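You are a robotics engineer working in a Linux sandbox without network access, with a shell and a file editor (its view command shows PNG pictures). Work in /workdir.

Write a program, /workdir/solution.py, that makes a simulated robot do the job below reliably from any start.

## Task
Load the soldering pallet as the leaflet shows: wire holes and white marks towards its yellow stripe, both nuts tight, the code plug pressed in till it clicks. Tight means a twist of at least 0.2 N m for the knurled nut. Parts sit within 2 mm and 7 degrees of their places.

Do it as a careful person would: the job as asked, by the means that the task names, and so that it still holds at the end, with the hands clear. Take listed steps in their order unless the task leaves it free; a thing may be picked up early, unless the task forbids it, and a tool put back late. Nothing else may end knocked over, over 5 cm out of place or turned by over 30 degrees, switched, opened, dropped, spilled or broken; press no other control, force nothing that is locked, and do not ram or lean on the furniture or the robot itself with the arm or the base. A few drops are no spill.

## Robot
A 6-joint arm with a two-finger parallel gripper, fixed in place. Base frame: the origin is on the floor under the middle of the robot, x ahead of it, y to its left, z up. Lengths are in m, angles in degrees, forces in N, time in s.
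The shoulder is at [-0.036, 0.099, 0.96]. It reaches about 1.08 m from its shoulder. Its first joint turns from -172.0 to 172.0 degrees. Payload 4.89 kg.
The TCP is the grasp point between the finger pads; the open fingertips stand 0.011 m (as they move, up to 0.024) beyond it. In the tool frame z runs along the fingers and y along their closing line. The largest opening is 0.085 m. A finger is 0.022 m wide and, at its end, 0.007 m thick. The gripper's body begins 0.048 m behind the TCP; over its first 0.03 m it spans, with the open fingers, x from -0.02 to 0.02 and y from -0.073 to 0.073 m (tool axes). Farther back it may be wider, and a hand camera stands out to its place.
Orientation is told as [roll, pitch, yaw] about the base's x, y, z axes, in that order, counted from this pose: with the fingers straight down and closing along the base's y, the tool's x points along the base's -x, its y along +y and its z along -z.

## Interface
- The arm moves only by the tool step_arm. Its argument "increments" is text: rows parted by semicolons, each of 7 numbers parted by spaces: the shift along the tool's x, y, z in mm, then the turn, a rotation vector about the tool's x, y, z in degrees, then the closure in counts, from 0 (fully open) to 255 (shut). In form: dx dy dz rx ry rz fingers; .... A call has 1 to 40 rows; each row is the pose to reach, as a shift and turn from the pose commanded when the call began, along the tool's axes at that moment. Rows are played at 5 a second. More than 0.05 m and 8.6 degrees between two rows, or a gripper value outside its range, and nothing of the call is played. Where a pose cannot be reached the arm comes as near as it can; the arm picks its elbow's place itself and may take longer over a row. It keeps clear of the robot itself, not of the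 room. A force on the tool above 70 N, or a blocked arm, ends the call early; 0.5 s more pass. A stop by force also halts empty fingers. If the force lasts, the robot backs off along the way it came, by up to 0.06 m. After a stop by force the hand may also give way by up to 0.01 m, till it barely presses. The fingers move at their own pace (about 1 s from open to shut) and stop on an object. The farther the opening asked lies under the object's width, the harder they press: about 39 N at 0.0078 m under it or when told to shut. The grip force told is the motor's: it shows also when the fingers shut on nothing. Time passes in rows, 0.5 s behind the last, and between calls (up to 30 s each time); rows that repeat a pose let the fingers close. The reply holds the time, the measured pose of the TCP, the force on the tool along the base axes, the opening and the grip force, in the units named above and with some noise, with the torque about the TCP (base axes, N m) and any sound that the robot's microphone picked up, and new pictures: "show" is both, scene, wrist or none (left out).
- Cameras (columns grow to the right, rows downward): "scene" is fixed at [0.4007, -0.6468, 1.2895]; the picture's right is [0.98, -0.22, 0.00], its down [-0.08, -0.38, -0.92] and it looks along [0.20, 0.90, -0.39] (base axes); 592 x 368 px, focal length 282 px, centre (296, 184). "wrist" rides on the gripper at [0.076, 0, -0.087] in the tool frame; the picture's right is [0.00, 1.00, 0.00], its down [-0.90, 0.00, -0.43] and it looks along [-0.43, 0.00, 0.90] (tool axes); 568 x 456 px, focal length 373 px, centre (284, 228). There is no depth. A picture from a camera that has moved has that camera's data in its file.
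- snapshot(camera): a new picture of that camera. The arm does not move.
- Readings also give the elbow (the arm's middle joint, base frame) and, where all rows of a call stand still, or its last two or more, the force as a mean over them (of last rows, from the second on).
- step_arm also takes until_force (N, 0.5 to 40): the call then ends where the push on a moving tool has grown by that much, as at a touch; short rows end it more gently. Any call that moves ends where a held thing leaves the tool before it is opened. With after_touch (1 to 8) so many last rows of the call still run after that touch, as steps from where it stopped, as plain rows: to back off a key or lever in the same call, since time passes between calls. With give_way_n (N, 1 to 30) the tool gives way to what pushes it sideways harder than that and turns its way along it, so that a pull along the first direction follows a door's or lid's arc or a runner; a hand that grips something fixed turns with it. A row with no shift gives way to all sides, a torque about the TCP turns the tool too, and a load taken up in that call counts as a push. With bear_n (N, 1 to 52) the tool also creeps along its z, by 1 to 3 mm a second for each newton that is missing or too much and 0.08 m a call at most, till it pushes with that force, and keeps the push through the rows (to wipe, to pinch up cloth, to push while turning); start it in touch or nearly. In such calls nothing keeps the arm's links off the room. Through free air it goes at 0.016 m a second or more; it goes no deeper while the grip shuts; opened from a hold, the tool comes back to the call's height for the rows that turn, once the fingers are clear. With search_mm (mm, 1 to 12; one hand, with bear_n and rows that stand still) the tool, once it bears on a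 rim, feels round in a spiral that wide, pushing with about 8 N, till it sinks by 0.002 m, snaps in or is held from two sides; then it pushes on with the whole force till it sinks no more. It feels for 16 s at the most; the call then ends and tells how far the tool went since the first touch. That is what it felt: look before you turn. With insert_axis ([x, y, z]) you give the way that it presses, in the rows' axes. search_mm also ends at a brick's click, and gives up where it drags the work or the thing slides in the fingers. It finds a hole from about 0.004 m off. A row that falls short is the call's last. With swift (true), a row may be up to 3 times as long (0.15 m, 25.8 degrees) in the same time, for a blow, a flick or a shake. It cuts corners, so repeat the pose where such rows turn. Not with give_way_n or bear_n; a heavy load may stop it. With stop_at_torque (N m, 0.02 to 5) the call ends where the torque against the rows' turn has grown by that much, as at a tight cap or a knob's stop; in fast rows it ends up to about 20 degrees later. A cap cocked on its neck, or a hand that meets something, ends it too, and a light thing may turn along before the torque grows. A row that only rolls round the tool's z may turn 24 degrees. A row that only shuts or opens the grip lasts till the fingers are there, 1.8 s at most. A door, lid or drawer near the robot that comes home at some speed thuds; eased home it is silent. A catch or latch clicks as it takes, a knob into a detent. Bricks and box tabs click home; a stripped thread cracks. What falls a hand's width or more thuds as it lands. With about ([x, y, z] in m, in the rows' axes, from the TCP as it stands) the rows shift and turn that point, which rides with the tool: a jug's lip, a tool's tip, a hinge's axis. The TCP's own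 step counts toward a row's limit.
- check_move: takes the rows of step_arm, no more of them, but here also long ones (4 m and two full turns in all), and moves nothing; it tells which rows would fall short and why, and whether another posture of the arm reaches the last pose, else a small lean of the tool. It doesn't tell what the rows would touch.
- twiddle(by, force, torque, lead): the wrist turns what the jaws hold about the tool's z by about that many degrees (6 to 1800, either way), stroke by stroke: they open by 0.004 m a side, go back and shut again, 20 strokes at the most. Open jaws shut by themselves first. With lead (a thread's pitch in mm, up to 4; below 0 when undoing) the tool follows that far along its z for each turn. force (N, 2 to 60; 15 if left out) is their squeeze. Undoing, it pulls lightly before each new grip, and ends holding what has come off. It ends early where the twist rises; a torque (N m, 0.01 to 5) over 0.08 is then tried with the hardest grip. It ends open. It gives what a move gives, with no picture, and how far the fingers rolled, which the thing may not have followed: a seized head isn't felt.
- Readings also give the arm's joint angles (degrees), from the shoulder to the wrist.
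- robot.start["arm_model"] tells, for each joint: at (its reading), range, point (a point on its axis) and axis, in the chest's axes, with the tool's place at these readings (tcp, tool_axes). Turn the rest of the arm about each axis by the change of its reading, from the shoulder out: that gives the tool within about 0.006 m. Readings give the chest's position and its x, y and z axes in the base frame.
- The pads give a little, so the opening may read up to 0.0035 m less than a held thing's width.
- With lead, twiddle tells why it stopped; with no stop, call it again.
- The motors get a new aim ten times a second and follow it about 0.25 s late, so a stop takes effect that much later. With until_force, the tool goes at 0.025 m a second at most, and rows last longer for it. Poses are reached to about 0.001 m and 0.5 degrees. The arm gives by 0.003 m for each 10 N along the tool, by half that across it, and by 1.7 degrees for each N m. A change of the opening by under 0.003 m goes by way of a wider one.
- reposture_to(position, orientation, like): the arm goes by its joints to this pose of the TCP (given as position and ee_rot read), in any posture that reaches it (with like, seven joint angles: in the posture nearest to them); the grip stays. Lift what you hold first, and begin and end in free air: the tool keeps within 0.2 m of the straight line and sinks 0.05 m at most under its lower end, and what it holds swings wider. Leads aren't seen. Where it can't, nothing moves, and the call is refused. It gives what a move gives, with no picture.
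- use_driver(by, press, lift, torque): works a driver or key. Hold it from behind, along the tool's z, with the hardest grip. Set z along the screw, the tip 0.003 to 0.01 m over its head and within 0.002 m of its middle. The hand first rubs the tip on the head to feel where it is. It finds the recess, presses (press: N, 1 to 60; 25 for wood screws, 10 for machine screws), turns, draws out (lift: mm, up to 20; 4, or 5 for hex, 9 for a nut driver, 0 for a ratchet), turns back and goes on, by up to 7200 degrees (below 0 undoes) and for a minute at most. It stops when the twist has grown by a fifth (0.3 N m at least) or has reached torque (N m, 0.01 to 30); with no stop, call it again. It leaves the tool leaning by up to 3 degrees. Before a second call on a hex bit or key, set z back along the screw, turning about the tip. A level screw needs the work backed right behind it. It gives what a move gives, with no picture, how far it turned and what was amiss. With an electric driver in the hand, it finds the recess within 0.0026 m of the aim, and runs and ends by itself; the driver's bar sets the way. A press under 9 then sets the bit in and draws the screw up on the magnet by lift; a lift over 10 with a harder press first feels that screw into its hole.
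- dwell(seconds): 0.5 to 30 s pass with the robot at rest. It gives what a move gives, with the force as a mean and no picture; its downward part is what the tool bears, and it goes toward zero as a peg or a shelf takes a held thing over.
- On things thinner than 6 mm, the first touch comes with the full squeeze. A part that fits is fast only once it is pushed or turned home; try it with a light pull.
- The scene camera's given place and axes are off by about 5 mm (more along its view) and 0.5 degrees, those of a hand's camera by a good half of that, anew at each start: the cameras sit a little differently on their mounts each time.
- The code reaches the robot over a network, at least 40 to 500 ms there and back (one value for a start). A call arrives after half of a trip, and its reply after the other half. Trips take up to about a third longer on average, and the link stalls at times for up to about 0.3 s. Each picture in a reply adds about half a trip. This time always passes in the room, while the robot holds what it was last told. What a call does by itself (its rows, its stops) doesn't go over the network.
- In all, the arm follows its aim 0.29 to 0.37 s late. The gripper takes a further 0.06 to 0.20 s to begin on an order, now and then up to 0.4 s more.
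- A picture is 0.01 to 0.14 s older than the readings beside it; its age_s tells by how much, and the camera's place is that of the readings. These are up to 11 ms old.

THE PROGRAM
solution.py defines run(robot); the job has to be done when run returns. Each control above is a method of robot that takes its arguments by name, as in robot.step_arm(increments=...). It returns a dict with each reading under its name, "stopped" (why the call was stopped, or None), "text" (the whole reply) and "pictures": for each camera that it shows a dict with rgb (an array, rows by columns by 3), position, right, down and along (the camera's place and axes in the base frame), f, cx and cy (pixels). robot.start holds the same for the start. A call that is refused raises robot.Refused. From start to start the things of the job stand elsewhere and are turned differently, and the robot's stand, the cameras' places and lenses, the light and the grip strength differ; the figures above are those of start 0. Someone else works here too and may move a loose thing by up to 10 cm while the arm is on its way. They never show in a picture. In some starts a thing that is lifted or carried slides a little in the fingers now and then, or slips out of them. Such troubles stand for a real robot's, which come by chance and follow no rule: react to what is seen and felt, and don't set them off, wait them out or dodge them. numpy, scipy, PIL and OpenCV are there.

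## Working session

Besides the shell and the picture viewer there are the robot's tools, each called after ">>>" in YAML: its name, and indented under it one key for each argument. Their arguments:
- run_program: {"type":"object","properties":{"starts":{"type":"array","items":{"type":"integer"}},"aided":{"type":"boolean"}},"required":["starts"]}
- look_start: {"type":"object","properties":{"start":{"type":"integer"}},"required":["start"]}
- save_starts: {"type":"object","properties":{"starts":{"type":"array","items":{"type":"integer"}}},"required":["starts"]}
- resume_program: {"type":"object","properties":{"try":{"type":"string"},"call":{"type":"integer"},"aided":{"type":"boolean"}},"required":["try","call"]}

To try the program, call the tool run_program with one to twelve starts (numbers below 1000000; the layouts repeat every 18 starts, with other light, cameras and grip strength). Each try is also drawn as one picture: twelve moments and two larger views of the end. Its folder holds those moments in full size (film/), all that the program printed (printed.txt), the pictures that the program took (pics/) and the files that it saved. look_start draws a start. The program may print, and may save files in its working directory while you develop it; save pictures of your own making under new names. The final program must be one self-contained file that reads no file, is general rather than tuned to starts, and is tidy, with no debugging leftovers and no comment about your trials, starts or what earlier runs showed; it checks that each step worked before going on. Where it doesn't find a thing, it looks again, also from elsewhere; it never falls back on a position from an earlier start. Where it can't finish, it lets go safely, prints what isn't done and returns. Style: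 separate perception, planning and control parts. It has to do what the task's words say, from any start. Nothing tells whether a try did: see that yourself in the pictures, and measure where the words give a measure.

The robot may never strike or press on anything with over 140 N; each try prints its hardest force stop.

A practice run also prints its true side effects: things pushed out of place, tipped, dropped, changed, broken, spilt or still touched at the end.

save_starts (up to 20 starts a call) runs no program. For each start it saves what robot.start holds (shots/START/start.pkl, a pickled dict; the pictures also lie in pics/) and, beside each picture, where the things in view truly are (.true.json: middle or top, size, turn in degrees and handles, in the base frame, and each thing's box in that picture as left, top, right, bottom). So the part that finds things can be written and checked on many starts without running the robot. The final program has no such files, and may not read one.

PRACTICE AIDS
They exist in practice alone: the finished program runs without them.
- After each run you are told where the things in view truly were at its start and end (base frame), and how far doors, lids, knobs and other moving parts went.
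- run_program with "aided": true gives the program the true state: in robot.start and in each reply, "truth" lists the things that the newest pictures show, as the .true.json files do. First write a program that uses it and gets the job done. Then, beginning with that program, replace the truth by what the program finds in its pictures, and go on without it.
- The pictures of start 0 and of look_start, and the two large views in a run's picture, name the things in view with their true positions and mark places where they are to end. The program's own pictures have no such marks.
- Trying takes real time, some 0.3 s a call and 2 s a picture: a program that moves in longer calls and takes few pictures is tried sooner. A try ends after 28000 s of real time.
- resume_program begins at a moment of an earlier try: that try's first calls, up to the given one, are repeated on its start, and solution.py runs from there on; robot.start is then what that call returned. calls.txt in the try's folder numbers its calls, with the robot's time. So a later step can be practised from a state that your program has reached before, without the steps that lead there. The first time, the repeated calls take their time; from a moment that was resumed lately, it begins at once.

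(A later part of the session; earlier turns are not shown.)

>>> run_program:
  starts: [37,38,39,43,44,46,48,49,51,52]
  aided: true

```text
start 37: the program ran to its end; ended at 1466 s after 689 calls; force stops 0; side effects: none; picture: runs/015_start37/film.png
truly, at the start (base frame, m): screw terminal middle [0.611, 0.674, 0.756], turned -49.0 degrees; cube relay middle [0.784, 0.582, 0.751], turned 4.0 degrees; relay board middle [0.617, 0.503, 0.754], turned -91.0 degrees; screw terminal middle [0.538, 0.502, 0.751], turned 144.0 degrees; cube relay middle [0.61, 0.593, 0.759], turned 107.0 degrees; relay board middle [0.616, 0.423, 0.754], turned 89.0 degrees; screw terminal middle [0.855, 0.317, 0.751], turned 11.0 degrees; cube relay middle [0.533, 0.312, 0.751], turned -10.0 degrees; relay board middle [0.615, 0.343, 0.754], turned -91.0 degrees; clamp bar middle [0.721, 0.077, 0.749], turned -8.0 degrees; knurled nut middle [0.493, 0.289, 0.746], turned -96.0 degrees; code plug middle [0.815, 0.266, 0.757], turned -131.0 degrees; small board rest middle [0.616, 0.423, 0.746], turned -91.0 degrees; plug carton middle [0.542, 0.025, 0.748], turned -85.0 degrees
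truly, at the end (base frame, m): cube relay middle [0.733, 0.382, 0.765], turned -89.0 degrees; relay board middle [0.718, 0.382, 0.772], turned -89.0 degrees; cube relay middle [0.732, 0.454, 0.765], turned -89.0 degrees; relay board middle [0.717, 0.454, 0.772], turned -89.0 degrees; cube relay middle [0.734, 0.31, 0.765], turned -89.0 degrees; relay board middle [0.719, 0.31, 0.772], turned -89.0 degrees; clamp bar middle [0.713, 0.381, 0.778], turned 91.0 degrees; knurled nut middle [0.711, 0.506, 0.791], turned 46.0 degrees; knurled nut middle [0.714, 0.258, 0.791], turned -116.0 degrees; code plug middle [0.757, 0.261, 0.767], turned -175.0 degrees; clamp parts block middle [0.675, 0.16, 0.747], turned -90.0 degrees; soldering pallet middle [0.718, 0.382, 0.766], turned -89.0 degrees; small board rest middle [0.616, 0.423, 0.746], turned -91.0 degrees; leaflet middle [0.99, 0.302, 0.873], turned -93.0 degrees; board case middle [0.805, 0.01, 0.748], turned -6.0 degrees; plug carton middle [0.542, 0.025, 0.748], turned -85.0 degrees
truly, parts that move: blue mailer left inner wall turns from 90 (shut) to 0 (open) degrees: 0 at the start, 0 to 0 on the way, 0 at the end; blue mailer left wall top turns from 90 (shut) to 0 (open) degrees: 0 at the start, 0 to 0 on the way, 0 at the end; blue mailer left back ear turns from 90 (shut) to 0 (open) degrees: 0 at the start, 0 to 0 on the way, 0 at the end; blue mailer left front ear turns from 90 (shut) to 0 (open) degrees: -0 at the start, -0 to -0 on the way, -0 at the end
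1422 The pallet is loaded.
1466 cpu 109 s, 173 views, 211 MB

start 38: the program ran to its end; ended at 1293 s after 602 calls; force stops 0; side effects: none; picture: runs/015_start38/film.png
truly, at the start (base frame, m): screw terminal middle [0.302, 0.741, 0.751], turned -159.0 degrees; relay board middle [0.358, 0.555, 0.754], turned -94.0 degrees; screw terminal middle [0.514, 0.672, 0.759], turned -18.0 degrees; cube relay middle [0.573, 0.705, 0.748], turned 177.0 degrees; relay board middle [0.354, 0.485, 0.759], turned 86.0 degrees; screw terminal middle [0.365, 0.694, 0.759], turned 22.0 degrees; cube relay middle [0.307, 0.655, 0.751], turned -63.0 degrees; relay board middle [0.347, 0.396, 0.754], turned -94.0 degrees; clamp bar middle [0.486, 0.259, 0.761], turned -3.0 degrees; knurled nut middle [0.297, 0.307, 0.746], turned -143.0 degrees; knurled nut middle [0.348, 0.504, 0.753], turned 105.0 degrees; code plug middle [0.619, 0.327, 0.757], turned -21.0 degrees; small board rest middle [0.352, 0.476, 0.746], turned -94.0 degrees; flat parts block middle [0.455, 0.707, 0.744], turned -90.0 degrees; soldering pallet middle [0.525, 0.485, 0.766], turned -90.0 degrees
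truly, at the end (base frame, m): screw terminal middle [0.504, 0.413, 0.765], turned -90.0 degrees; cube relay middle [0.54, 0.413, 0.765], turned -90.0 degrees; relay board middle [0.524, 0.557, 0.772], turned -90.0 degrees; cube relay middle [0.539, 0.557, 0.765], turned -90.0 degrees; relay board middle [0.525, 0.413, 0.772], turned -90.0 degrees; cube relay middle [0.54, 0.485, 0.765], turned -90.0 degrees; relay board middle [0.524, 0.485, 0.772], turned -90.0 degrees; clamp bar middle [0.52, 0.486, 0.778], turned 90.0 degrees; knurled nut middle [0.52, 0.361, 0.791], turned 54.0 degrees; code plug middle [0.563, 0.363, 0.766], turned 27.0 degrees; soldering pallet middle [0.524, 0.485, 0.766], turned -90.0 degrees; clamp parts block middle [0.479, 0.231, 0.747], turned -93.0 degrees; small board rest middle [0.352, 0.476, 0.746], turned -94.0 degrees; leaflet middle [0.773, 0.466, 0.873], turned -88.0 degrees; board case middle [0.605, 0.11, 0.748], turned -6.0 degrees; plug carton middle [0.342, 0.125, 0.748], turned -85.0 degrees
truly, parts that move: blue mailer left inner wall turns from 90 (shut) to 0 (open) degrees: 0 at the start, 0 to 0 on the way, 0 at the end; blue mailer left wall top turns from 90 (shut) to 0 (open) degrees: 0 at the start, 0 to 0 on the way, 0 at the end; blue mailer left outer wall turns from 90 (shut) to 0 (open) degrees: -0 at the start, -0 to -0 on the way, -0 at the end; blue mailer left front ear turns from 90 (shut) to 0 (open) degrees: -0 at the start, -0 to -0 on the way, -0 at the end; blue mailer left back ear turns from 90 (shut) to 0 (open) degrees: 0 at the start, 0 to 0 on the way, 0 at the end; blue mailer left lid wing turns from 90 (shut) to 0 (open) degrees: 0 at the start, 0 to 0 on the way, 0 at the end; blue mailer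 back wall turns from 90 (shut) to 0 (open) degrees: -0 at the start, -0 to -0 on the way, -0 at the end; blue mailer lid turns from 90 (shut) to 0 (open) degrees: -0 at the start, -0 to -0 on the way, -0 at the end
1237 The pallet is loaded.
1292 cpu 98 s, 151 views, 202 MB

start 39: the program ran to its end; ended at 1376 s after 642 calls; force stops 0; side effects: none; picture: runs/015_start39/film.png
truly, at the start (base frame, m): screw terminal middle [0.61, 0.715, 0.756], turned 117.0 degrees; relay board middle [0.466, 0.514, 0.754], turned -90.0 degrees; screw terminal middle [0.538, 0.526, 0.751], turned 92.0 degrees; cube relay middle [0.4, 0.65, 0.751], turned 171.0 degrees; relay board middle [0.466, 0.434, 0.754], turned 90.0 degrees; screw terminal middle [0.45, 0.572, 0.751], turned -32.0 degrees; cube relay middle [0.757, 0.518, 0.751], turned -154.0 degrees; relay board middle [0.466, 0.354, 0.754], turned -90.0 degrees; clamp bar middle [0.643, 0.072, 0.756], turned 65.0 degrees; knurled nut middle [0.669, 0.245, 0.752], turned 5.0 degrees; knurled nut middle [0.541, 0.252, 0.746], turned 95.0 degrees; code plug middle [0.709, 0.29, 0.757], turned -27.0 degrees; small board rest middle [0.466, 0.434, 0.746], turned -90.0 degrees; plug carton middle [0.442, 0.075, 0.748], turned -85.0 degrees; clamp parts block middle [0.57, 0.186, 0.747], turned -89.0 degrees; soldering pallet middle [0.625, 0.435, 0.766], turned -90.0 degrees
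truly, at the end (base frame, m): screw terminal middle [0.603, 0.507, 0.765], turned -89.0 degrees; cube relay middle [0.639, 0.507, 0.765], turned -90.0 degrees; relay board middle [0.624, 0.507, 0.772], turned -90.0 degrees; screw terminal middle [0.603, 0.435, 0.765], turned -90.0 degrees; cube relay middle [0.64, 0.363, 0.765], turned -89.0 degrees; relay board middle [0.624, 0.363, 0.772], turned -90.0 degrees; screw terminal middle [0.603, 0.363, 0.765], turned -90.0 degrees; cube relay middle [0.639, 0.435, 0.765], turned -90.0 degrees; relay board middle [0.624, 0.435, 0.772], turned -90.0 degrees; clamp bar middle [0.62, 0.434, 0.778], turned 90.0 degrees; knurled nut middle [0.619, 0.311, 0.791], turned 76.0 degrees; code plug middle [0.663, 0.313, 0.767], turned 18.0 degrees; soldering pallet middle [0.624, 0.435, 0.766], turned -90.0 degrees; clamp parts block middle [0.57, 0.186, 0.747], turned -89.0 degrees; small board rest middle [0.466, 0.434, 0.746], turned -90.0 degrees; leaflet middle [0.901, 0.385, 0.873], turned -88.0 degrees
truly, parts that move: blue mailer left inner wall turns from 90 (shut) to 0 (open) degrees: -0 at the start, -0 to -0 on the way, -0 at the end; blue mailer left wall top turns from 90 (shut) to 0 (open) degrees: 0 at the start, 0 to 0 on the way, 0 at the end; blue mailer left outer wall turns from 90 (shut) to 0 (open) degrees: -0 at the start, -0 to -0 on the way, -0 at the end; blue mailer left front ear turns from 90 (shut) to 0 (open) degrees: -0 at the start, -0 to -0 on the way, -0 at the end; blue mailer left back ear turns from 90 (shut) to 0 (open) degrees: 0 at the start, 0 to 0 on the way, 0 at the end; blue mailer left lid wing turns from 90 (shut) to 0 (open) degrees: 0 at the start, 0 to 0 on the way, 0 at the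 end; blue mailer lid turns from 90 (shut) to 0 (open) degrees: -0 at the start, -0 to -0 on the way, -0 at the end; blue mailer back wall turns from 90 (shut) to 0 (open) degrees: 0 at the start, 0 to 0 on the way, 0 at the end
1327 The pallet is loaded.
1375 cpu 98 s, 158 views, 206 MB

start 43: the program ran to its end; ended at 1801 s after 789 calls; force stops 0; side effects: none; picture: runs/015_start43/film.png
truly, at the start (base frame, m): relay board middle [0.596, 0.42, 0.754], turned -104.0 degrees; relay board middle [0.576, 0.342, 0.754], turned 76.0 degrees; screw terminal middle [0.809, 0.318, 0.751], turned -49.0 degrees; relay board middle [0.556, 0.265, 0.754], turned -104.0 degrees; clamp bar middle [0.516, 0.425, 0.749], turned 76.0 degrees; knurled nut middle [0.648, 0.015, 0.746], turned -18.0 degrees; code plug middle [0.699, -0.032, 0.757], turned -123.0 degrees; clamp parts block middle [0.675, 0.11, 0.747], turned -90.0 degrees; plug carton middle [0.542, -0.025, 0.748], turned -85.0 degrees; small board rest middle [0.576, 0.342, 0.746], turned -104.0 degrees; soldering pallet middle [0.725, 0.335, 0.766], turned -90.0 degrees; blue mailer left inner wall middle [0.635, -0.077, 0.741], turned to 0.0 degrees (shut 90.0, open 0.0); blue mailer left wall top middle [0.635, -0.109, 0.741], turned to 0.0 degrees (shut 90.0, open 0.0); blue mailer left front ear middle [0.55, -0.15, 0.741], turned to -0.0 degrees (shut 90.0, open 0.0); blue mailer left outer wall middle [0.635, -0.142, 0.741], turned to -0.0 degrees (shut 90.0, open 0.0); board case middle [0.805, -0.04, 0.748], turned -6.0 degrees
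truly, at the end (base frame, m): screw terminal middle [0.704, 0.407, 0.765], turned -90.0 degrees; cube relay middle [0.74, 0.263, 0.765], turned -90.0 degrees; relay board middle [0.725, 0.335, 0.772], turned -90.0 degrees; cube relay middle [0.739, 0.407, 0.765], turned -90.0 degrees; relay board middle [0.725, 0.407, 0.772], turned -90.0 degrees; screw terminal middle [0.704, 0.263, 0.765], turned -90.0 degrees; cube relay middle [0.74, 0.335, 0.765], turned -90.0 degrees; relay board middle [0.725, 0.263, 0.772], turned -90.0 degrees; clamp bar middle [0.72, 0.335, 0.778], turned 90.0 degrees; knurled nut middle [0.72, 0.211, 0.791], turned 102.0 degrees; code plug middle [0.763, 0.213, 0.766], turned -132.0 degrees; clamp parts block middle [0.675, 0.11, 0.747], turned -90.0 degrees; soldering pallet middle [0.725, 0.335, 0.766], turned -90.0 degrees; small board rest middle [0.576, 0.342, 0.746], turned -104.0 degrees; leaflet middle [0.965, 0.343, 0.873], turned -87.0 degrees; board case middle [0.805, -0.04, 0.748], turned -6.0 degrees
truly, parts that move: blue mailer left inner wall turns from 90 (shut) to 0 (open) degrees: 0 at the start, 0 to 0 on the way, 0 at the end; blue mailer left wall top turns from 90 (shut) to 0 (open) degrees: 0 at the start, 0 to 0 on the way, 0 at the end; blue mailer left front ear turns from 90 (shut) to 0 (open) degrees: -0 at the start, -0 to -0 on the way, -0 at the end; blue mailer left outer wall turns from 90 (shut) to 0 (open) degrees: -0 at the start, -0 to -0 on the way, -0 at the end; blue mailer left back ear turns from 90 (shut) to 0 (open) degrees: 0 at the start, 0 to 0 on the way, 0 at the end; blue mailer left lid wing turns from 90 (shut) to 0 (open) degrees: 0 at the start, 0 to 0 on the way, 0 at the end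; blue mailer back wall turns from 90 (shut) to 0 (open) degrees: -0 at the start, -0 to -0 on the way, -0 at the end; blue mailer front wall turns from 90 (shut) to 0 (open) degrees: 0 at the start, 0 to 0 on the way, 0 at the end
123 Setback: the screw terminal has slipped out of the fingers.
432 Setback: the fingers didn't close on the screw terminal as they should.
925 Setback: the clamp bar is not where it was thought to be.
1092 Setback: the clamp bar has slipped out of the fingers.
1751 The pallet is loaded.
1801 cpu 169 s, 220 views, 211 MB

start 44: the program ran to its end; ended at 1386 s after 634 calls; force stops 0; side effects: none; picture: runs/015_start44/film.png
truly, at the start (base frame, m): cube relay middle [0.516, 0.474, 0.751], turned -57.0 degrees; relay board middle [0.607, 0.564, 0.754], turned -96.0 degrees; screw terminal middle [0.758, 0.665, 0.754], turned -172.0 degrees; cube relay middle [0.831, 0.481, 0.751], turned 12.0 degrees; relay board middle [0.598, 0.484, 0.754], turned 84.0 degrees; cube relay middle [0.831, 0.607, 0.751], turned 119.0 degrees; relay board middle [0.59, 0.404, 0.754], turned -96.0 degrees; clamp bar middle [0.693, 0.299, 0.761], turned 0.0 degrees; knurled nut middle [0.633, 0.368, 0.746], turned 50.0 degrees; knurled nut middle [0.789, 0.201, 0.75], turned 117.0 degrees; code plug middle [0.599, 0.148, 0.757], turned -168.0 degrees; clamp parts block middle [0.657, 0.262, 0.747], turned -91.0 degrees; plug carton middle [0.542, 0.125, 0.748], turned -85.0 degrees; small board rest middle [0.598, 0.484, 0.746], turned -96.0 degrees; blue mailer left inner wall middle [0.635, 0.073, 0.741], turned to 0.0 degrees (shut 90.0, open 0.0); soldering pallet middle [0.725, 0.485, 0.766], turned -90.0 degrees
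truly, at the end (base frame, m): cube relay middle [0.738, 0.485, 0.765], turned -90.0 degrees; relay board middle [0.724, 0.412, 0.772], turned -90.0 degrees; screw terminal middle [0.703, 0.413, 0.765], turned -90.0 degrees; cube relay middle [0.738, 0.556, 0.765], turned -90.0 degrees; relay board middle [0.724, 0.485, 0.772], turned -90.0 degrees; screw terminal middle [0.702, 0.557, 0.765], turned -90.0 degrees; cube relay middle [0.739, 0.412, 0.765], turned -90.0 degrees; relay board middle [0.724, 0.557, 0.772], turned -90.0 degrees; clamp bar middle [0.719, 0.484, 0.778], turned 90.0 degrees; knurled nut middle [0.718, 0.361, 0.791], turned -124.0 degrees; code plug middle [0.761, 0.362, 0.767], turned -116.0 degrees; clamp parts block middle [0.657, 0.262, 0.747], turned -91.0 degrees; soldering pallet middle [0.723, 0.485, 0.766], turned -90.0 degrees; small board rest middle [0.598, 0.484, 0.746], turned -96.0 degrees; board case middle [0.805, 0.11, 0.748], turned -6.0 degrees; leaflet middle [1.008, 0.485, 0.873], turned -92.0 degrees
truly, parts that move: blue mailer left inner wall turns from 90 (shut) to 0 (open) degrees: 0 at the start, 0 to 0 on the way, 0 at the end; blue mailer left wall top turns from 90 (shut) to 0 (open) degrees: 0 at the start, 0 to 0 on the way, 0 at the end; blue mailer left outer wall turns from 90 (shut) to 0 (open) degrees: -0 at the start, -0 to -0 on the way, -0 at the end; blue mailer left front ear turns from 90 (shut) to 0 (open) degrees: -0 at the start, -0 to -0 on the way, -0 at the end; blue mailer left back ear turns from 90 (shut) to 0 (open) degrees: 0 at the start, 0 to 0 on the way, 0 at the end; blue mailer left lid wing turns from 90 (shut) to 0 (open) degrees: 0 at the start, 0 to 0 on the way, 0 at the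 end; blue mailer back wall turns from 90 (shut) to 0 (open) degrees: -0 at the start, -0 to -0 on the way, -0 at the end; blue mailer lid turns from 90 (shut) to 0 (open) degrees: -0 at the start, -0 to -0 on the way, -0 at the end
1327 The pallet is loaded.
1386 cpu 98 s, 153 views, 216 MB

start 46: the program ran to its end; ended at 1338 s after 628 calls; force stops 0; side effects: none; picture: runs/015_start46/film.png
truly, at the start (base frame, m): relay board middle [0.466, 0.486, 0.754], turned -89.0 degrees; cube relay middle [0.724, 0.51, 0.751], turned -29.0 degrees; relay board middle [0.467, 0.406, 0.754], turned 91.0 degrees; relay board middle [0.468, 0.326, 0.754], turned -89.0 degrees; clamp bar middle [0.563, 0.096, 0.756], turned 86.0 degrees; knurled nut middle [0.716, 0.267, 0.75], turned -115.0 degrees; code plug middle [0.72, 0.442, 0.757], turned -161.0 degrees; clamp parts block middle [0.562, 0.223, 0.747], turned -90.0 degrees; plug carton middle [0.442, 0.075, 0.748], turned -85.0 degrees; blue mailer left inner wall middle [0.535, 0.023, 0.742], turned to -0.0 degrees (shut 90.0, open 0.0); blue mailer left wall top middle [0.535, -0.009, 0.741], turned to 0.0 degrees (shut 90.0, open 0.0); board case middle [0.705, 0.06, 0.748], turned -6.0 degrees; small board rest middle [0.467, 0.406, 0.746], turned -89.0 degrees; blue mailer left outer wall middle [0.535, -0.042, 0.741], turned to -0.0 degrees (shut 90.0, open 0.0); blue mailer left front ear middle [0.45, -0.05, 0.741], turned to -0.0 degrees (shut 90.0, open 0.0); soldering pallet middle [0.625, 0.435, 0.766], turned -90.0 degrees
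truly, at the end (base frame, m): screw terminal middle [0.604, 0.507, 0.765], turned -90.0 degrees; cube relay middle [0.64, 0.435, 0.765], turned -90.0 degrees; relay board middle [0.625, 0.363, 0.772], turned -90.0 degrees; cube relay middle [0.64, 0.507, 0.765], turned -90.0 degrees; relay board middle [0.625, 0.435, 0.772], turned -90.0 degrees; screw terminal middle [0.604, 0.435, 0.765], turned -90.0 degrees; cube relay middle [0.64, 0.363, 0.765], turned -90.0 degrees; relay board middle [0.625, 0.507, 0.772], turned -90.0 degrees; clamp bar middle [0.62, 0.434, 0.778], turned -90.0 degrees; knurled nut middle [0.62, 0.311, 0.791], turned 17.0 degrees; code plug middle [0.663, 0.313, 0.766], turned -131.0 degrees; clamp parts block middle [0.562, 0.223, 0.747], turned -90.0 degrees; soldering pallet middle [0.625, 0.435, 0.766], turned -90.0 degrees; small board rest middle [0.467, 0.406, 0.746], turned -89.0 degrees; leaflet middle [0.873, 0.46, 0.873], turned -94.0 degrees; board case middle [0.705, 0.06, 0.748], turned -6.0 degrees
truly, parts that move: blue mailer left inner wall turns from 90 (shut) to 0 (open) degrees: -0 at the start, -0 to -0 on the way, -0 at the end; blue mailer left wall top turns from 90 (shut) to 0 (open) degrees: 0 at the start, 0 to 0 on the way, 0 at the end; blue mailer left outer wall turns from 90 (shut) to 0 (open) degrees: -0 at the start, -0 to -0 on the way, -0 at the end; blue mailer left front ear turns from 90 (shut) to 0 (open) degrees: -0 at the start, -0 to -0 on the way, -0 at the end; blue mailer left back ear turns from 90 (shut) to 0 (open) degrees: 0 at the start, 0 to 0 on the way, 0 at the end; blue mailer left lid wing turns from 90 (shut) to 0 (open) degrees: 0 at the start, 0 to 0 on the way, 0 at the end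; blue mailer back wall turns from 90 (shut) to 0 (open) degrees: 0 at the start, 0 to 0 on the way, 0 at the end; blue mailer lid turns from 90 (shut) to 0 (open) degrees: -0 at the start, -0 to -0 on the way, -0 at the end
1284 The pallet is loaded.
1338 cpu 95 s, 159 views, 204 MB

start 48: the program ran to its end; ended at 1500 s after 740 calls; force stops 0; side effects: none; picture: runs/015_start48/film.png
truly, at the start (base frame, m): screw terminal middle [0.448, 0.489, 0.759], turned 64.0 degrees; cube relay middle [0.356, 0.535, 0.751], turned 90.0 degrees; relay board middle [0.425, 0.375, 0.754], turned -89.0 degrees; screw terminal middle [0.438, 0.434, 0.751], turned -64.0 degrees; cube relay middle [0.36, 0.418, 0.751], turned -86.0 degrees; relay board middle [0.426, 0.295, 0.754], turned 91.0 degrees; screw terminal middle [0.523, 0.472, 0.759], turned 57.0 degrees; cube relay middle [0.481, 0.532, 0.759], turned 175.0 degrees; relay board middle [0.426, 0.215, 0.754], turned -89.0 degrees; clamp bar middle [0.444, 0.221, 0.761], turned -84.0 degrees; knurled nut middle [0.399, -0.042, 0.762], turned 26.0 degrees; knurled nut middle [0.464, 0.001, 0.746], turned 144.0 degrees; red board tray middle [-0.115, 0.63, 0.766], turned 0.0 degrees; small board rest middle [0.426, 0.295, 0.746], turned -89.0 degrees; flat parts block middle [0.505, 0.507, 0.744], turned -90.0 degrees
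truly, at the end (base frame, m): screw terminal middle [0.554, 0.358, 0.765], turned -91.0 degrees; cube relay middle [0.588, 0.285, 0.765], turned -91.0 degrees; relay board middle [0.575, 0.357, 0.772], turned -91.0 degrees; screw terminal middle [0.552, 0.286, 0.765], turned -91.0 degrees; cube relay middle [0.59, 0.357, 0.765], turned -91.0 degrees; relay board middle [0.571, 0.213, 0.772], turned -91.0 degrees; cube relay middle [0.586, 0.213, 0.765], turned -91.0 degrees; relay board middle [0.573, 0.285, 0.772], turned -91.0 degrees; clamp bar middle [0.568, 0.285, 0.778], turned -91.0 degrees; knurled nut middle [0.565, 0.161, 0.791], turned -27.0 degrees; code plug middle [0.608, 0.162, 0.766], turned 107.0 degrees; clamp parts block middle [0.518, 0.071, 0.747], turned -89.0 degrees; soldering pallet middle [0.573, 0.285, 0.766], turned -91.0 degrees; small board rest middle [0.426, 0.295, 0.746], turned -89.0 degrees; leaflet middle [0.783, 0.251, 0.873], turned -91.0 degrees; board case middle [0.655, -0.09, 0.748], turned -6.0 degrees
truly, parts that move: blue mailer left inner wall turns from 90 (shut) to 0 (open) degrees: 0 at the start, 0 to 0 on the way, 0 at the end; blue mailer left wall top turns from 90 (shut) to 0 (open) degrees: 0 at the start, 0 to 0 on the way, 0 at the end; blue mailer left outer wall turns from 90 (shut) to 0 (open) degrees: -0 at the start, -0 to -0 on the way, -0 at the end; blue mailer left front ear turns from 90 (shut) to 0 (open) degrees: -0 at the start, -0 to -0 on the way, -0 at the end; blue mailer left back ear turns from 90 (shut) to 0 (open) degrees: 0 at the start, 0 to 0 on the way, 0 at the end; blue mailer left lid wing turns from 90 (shut) to 0 (open) degrees: 0 at the start, 0 to 0 on the way, 0 at the end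; blue mailer front wall turns from 90 (shut) to 0 (open) degrees: 0 at the start, 0 to 0 on the way, 0 at the end; blue mailer back wall turns from 90 (shut) to 0 (open) degrees: -0 at the start, -0 to -0 on the way, -0 at the end
158 Setback: the screw terminal has slipped out of the fingers.
326 Setback: the screw terminal has slipped out of the fingers.
1453 The pallet is loaded.
1500 cpu 121 s, 193 views, 234 MB

start 49: the program ran to its end; ended at 1354 s after 658 calls; force stops 0; side effects: none; picture: runs/015_start49/film.png
truly, at the start (base frame, m): cube relay middle [0.407, 0.625, 0.751], turned 127.0 degrees; relay board middle [0.485, 0.465, 0.754], turned -90.0 degrees; screw terminal middle [0.728, 0.556, 0.751], turned 113.0 degrees; cube relay middle [0.409, 0.344, 0.751], turned 127.0 degrees; relay board middle [0.485, 0.385, 0.754], turned 90.0 degrees; screw terminal middle [0.733, 0.476, 0.751], turned 54.0 degrees; cube relay middle [0.729, 0.367, 0.751], turned 173.0 degrees; relay board middle [0.485, 0.305, 0.754], turned -90.0 degrees; clamp bar middle [0.583, 0.194, 0.761], turned 5.0 degrees; knurled nut middle [0.489, 0.064, 0.746], turned -56.0 degrees; knurled nut middle [0.545, 0.366, 0.746], turned -85.0 degrees; code plug middle [0.403, 0.215, 0.757], turned 132.0 degrees; small board rest middle [0.485, 0.385, 0.746], turned -90.0 degrees; soldering pallet middle [0.625, 0.385, 0.766], turned -90.0 degrees; clamp parts block middle [0.58, 0.166, 0.747], turned -85.0 degrees; flat parts block middle [0.555, 0.607, 0.744], turned -90.0 degrees
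truly, at the end (base frame, m): screw terminal middle [0.604, 0.384, 0.765], turned -90.0 degrees; cube relay middle [0.64, 0.312, 0.765], turned -90.0 degrees; relay board middle [0.625, 0.456, 0.772], turned -90.0 degrees; screw terminal middle [0.604, 0.456, 0.765], turned -90.0 degrees; cube relay middle [0.64, 0.384, 0.765], turned -90.0 degrees; relay board middle [0.625, 0.384, 0.772], turned -90.0 degrees; screw terminal middle [0.604, 0.312, 0.765], turned -90.0 degrees; cube relay middle [0.64, 0.456, 0.765], turned -90.0 degrees; relay board middle [0.625, 0.312, 0.772], turned -90.0 degrees; clamp bar middle [0.62, 0.385, 0.778], turned 90.0 degrees; knurled nut middle [0.619, 0.26, 0.791], turned -44.0 degrees; code plug middle [0.662, 0.262, 0.766], turned 92.0 degrees; clamp parts block middle [0.58, 0.166, 0.747], turned -85.0 degrees; soldering pallet middle [0.625, 0.384, 0.766], turned -90.0 degrees; small board rest middle [0.485, 0.385, 0.746], turned -90.0 degrees; leaflet middle [0.866, 0.376, 0.873], turned -89.0 degrees
truly, parts that move: blue mailer left inner wall turns from 90 (shut) to 0 (open) degrees: 0 at the start, 0 to 0 on the way, 0 at the end; blue mailer left wall top turns from 90 (shut) to 0 (open) degrees: 0 at the start, 0 to 0 on the way, 0 at the end; blue mailer left outer wall turns from 90 (shut) to 0 (open) degrees: -0 at the start, -0 to -0 on the way, -0 at the end; blue mailer left front ear turns from 90 (shut) to 0 (open) degrees: -0 at the start, -0 to -0 on the way, -0 at the end; blue mailer left back ear turns from 90 (shut) to 0 (open) degrees: 0 at the start, 0 to 0 on the way, 0 at the end; blue mailer left lid wing turns from 90 (shut) to 0 (open) degrees: 0 at the start, 0 to 0 on the way, 0 at the end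; blue mailer front wall turns from 90 (shut) to 0 (open) degrees: 0 at the start, 0 to 0 on the way, 0 at the end
172 Setback: the screw terminal has slipped out of the fingers.
396 Setback: the fingers didn't close on the relay as they should.
1307 The pallet is loaded.
1354 cpu 111 s, 168 views, 204 MB

start 51: the program ran to its end; ended at 1450 s after 725 calls; force stops 0; side effects: none; picture: runs/015_start51/film.png
truly, at the start (base frame, m): screw terminal middle [0.577, 0.553, 0.759], turned -65.0 degrees; cube relay middle [0.462, 0.5, 0.751], turned 33.0 degrees; relay board middle [0.534, 0.417, 0.754], turned -80.0 degrees; screw terminal middle [0.528, 0.479, 0.751], turned -157.0 degrees; cube relay middle [0.636, 0.503, 0.748], turned 31.0 degrees; relay board middle [0.548, 0.339, 0.754], turned 100.0 degrees; screw terminal middle [0.765, 0.581, 0.751], turned 149.0 degrees; cube relay middle [0.777, 0.29, 0.751], turned -75.0 degrees; relay board middle [0.568, 0.217, 0.752], turned 101.0 degrees; clamp bar middle [0.666, 0.122, 0.761], turned -6.0 degrees; knurled nut middle [0.584, 0.21, 0.746], turned -65.0 degrees; knurled nut middle [0.775, 0.385, 0.746], turned 87.0 degrees; code plug middle [0.791, 0.195, 0.757], turned -26.0 degrees; plug carton middle [0.492, -0.025, 0.748], turned -85.0 degrees; blue mailer left inner wall middle [0.585, -0.077, 0.741], turned to 0.0 degrees (shut 90.0, open 0.0); blue mailer left front ear middle [0.5, -0.15, 0.741], turned to -0.0 degrees (shut 90.0, open 0.0)
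truly, at the end (base frame, m): cube relay middle [0.69, 0.336, 0.765], turned -90.0 degrees; relay board middle [0.676, 0.263, 0.772], turned -90.0 degrees; screw terminal middle [0.654, 0.263, 0.765], turned -90.0 degrees; cube relay middle [0.69, 0.407, 0.765], turned -90.0 degrees; relay board middle [0.676, 0.336, 0.772], turned -90.0 degrees; screw terminal middle [0.654, 0.407, 0.765], turned -91.0 degrees; cube relay middle [0.691, 0.263, 0.765], turned -90.0 degrees; relay board middle [0.675, 0.408, 0.772], turned -90.0 degrees; clamp bar middle [0.671, 0.335, 0.778], turned 90.0 degrees; knurled nut middle [0.67, 0.211, 0.791], turned -4.0 degrees; knurled nut middle [0.67, 0.459, 0.791], turned -121.0 degrees; code plug middle [0.713, 0.213, 0.766], turned -65.0 degrees; clamp parts block middle [0.657, 0.094, 0.747], turned -96.0 degrees; soldering pallet middle [0.675, 0.335, 0.766], turned -90.0 degrees; small board rest middle [0.548, 0.339, 0.746], turned -80.0 degrees; board case middle [0.755, -0.04, 0.748], turned -6.0 degrees
truly, parts that move: blue mailer left inner wall turns from 90 (shut) to 0 (open) degrees: 0 at the start, 0 to 0 on the way, 0 at the end; blue mailer left front ear turns from 90 (shut) to 0 (open) degrees: -0 at the start, -0 to -0 on the way, -0 at the end; blue mailer left wall top turns from 90 (shut) to 0 (open) degrees: 0 at the start, 0 to 0 on the way, 0 at the end; blue mailer left back ear turns from 90 (shut) to 0 (open) degrees: 0 at the start, 0 to 0 on the way, 0 at the end; blue mailer left lid wing turns from 90 (shut) to 0 (open) degrees: 0 at the start, 0 to 0 on the way, 0 at the end
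932 Setback: the knurled nut is not where it was thought to be.
1397 The pallet is loaded.
1450 cpu 129 s, 195 views, 235 MB

start 52: the program ran to its end; ended at 1500 s after 597 calls; force stops 0; side effects: none; picture: runs/015_start52/film.png
truly, at the start (base frame, m): screw terminal middle [0.588, 0.409, 0.751], turned -175.0 degrees; cube relay middle [0.772, 0.321, 0.751], turned -129.0 degrees; relay board middle [0.493, 0.429, 0.754], turned -85.0 degrees; screw terminal middle [0.45, 0.592, 0.751], turned -32.0 degrees; cube relay middle [0.554, 0.594, 0.759], turned 41.0 degrees; relay board middle [0.499, 0.35, 0.754], turned 95.0 degrees; screw terminal middle [0.783, 0.452, 0.751], turned -71.0 degrees; cube relay middle [0.708, 0.6, 0.751], turned 44.0 degrees; relay board middle [0.506, 0.27, 0.754], turned -85.0 degrees; clamp bar middle [0.526, 0.224, 0.761], turned 91.0 degrees; knurled nut middle [0.713, 0.093, 0.746], turned 36.0 degrees; knurled nut middle [0.613, 0.085, 0.746], turned -132.0 degrees; code plug middle [0.588, 0.25, 0.757], turned -102.0 degrees; clamp parts block middle [0.625, 0.16, 0.747], turned -90.0 degrees; small board rest middle [0.499, 0.35, 0.746], turned -85.0 degrees; soldering pallet middle [0.675, 0.385, 0.766], turned -90.0 degrees
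truly, at the end (base frame, m): cube relay middle [0.69, 0.457, 0.765], turned -90.0 degrees; relay board middle [0.675, 0.457, 0.772], turned -90.0 degrees; screw terminal middle [0.654, 0.385, 0.765], turned -90.0 degrees; cube relay middle [0.69, 0.313, 0.765], turned -90.0 degrees; relay board middle [0.675, 0.385, 0.772], turned -90.0 degrees; screw terminal middle [0.654, 0.456, 0.765], turned -90.0 degrees; cube relay middle [0.69, 0.385, 0.765], turned -90.0 degrees; relay board middle [0.675, 0.313, 0.772], turned -90.0 degrees; clamp bar middle [0.671, 0.384, 0.778], turned 90.0 degrees; knurled nut middle [0.67, 0.509, 0.791], turned -54.0 degrees; knurled nut middle [0.67, 0.261, 0.791], turned -52.0 degrees; code plug middle [0.713, 0.263, 0.766], turned -135.0 degrees; clamp parts block middle [0.625, 0.16, 0.747], turned -90.0 degrees; soldering pallet middle [0.675, 0.385, 0.766], turned -90.0 degrees; small board rest middle [0.499, 0.35, 0.746], turned -85.0 degrees; leaflet middle [0.926, 0.388, 0.873], turned -85.0 degrees
truly, parts that move: blue mailer left inner wall turns from 90 (shut) to 0 (open) degrees: 0 at the start, 0 to 0 on the way, 0 at the end
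1448 The pallet is loaded.
1500 cpu 93 s, 151 views, 208 MB
```

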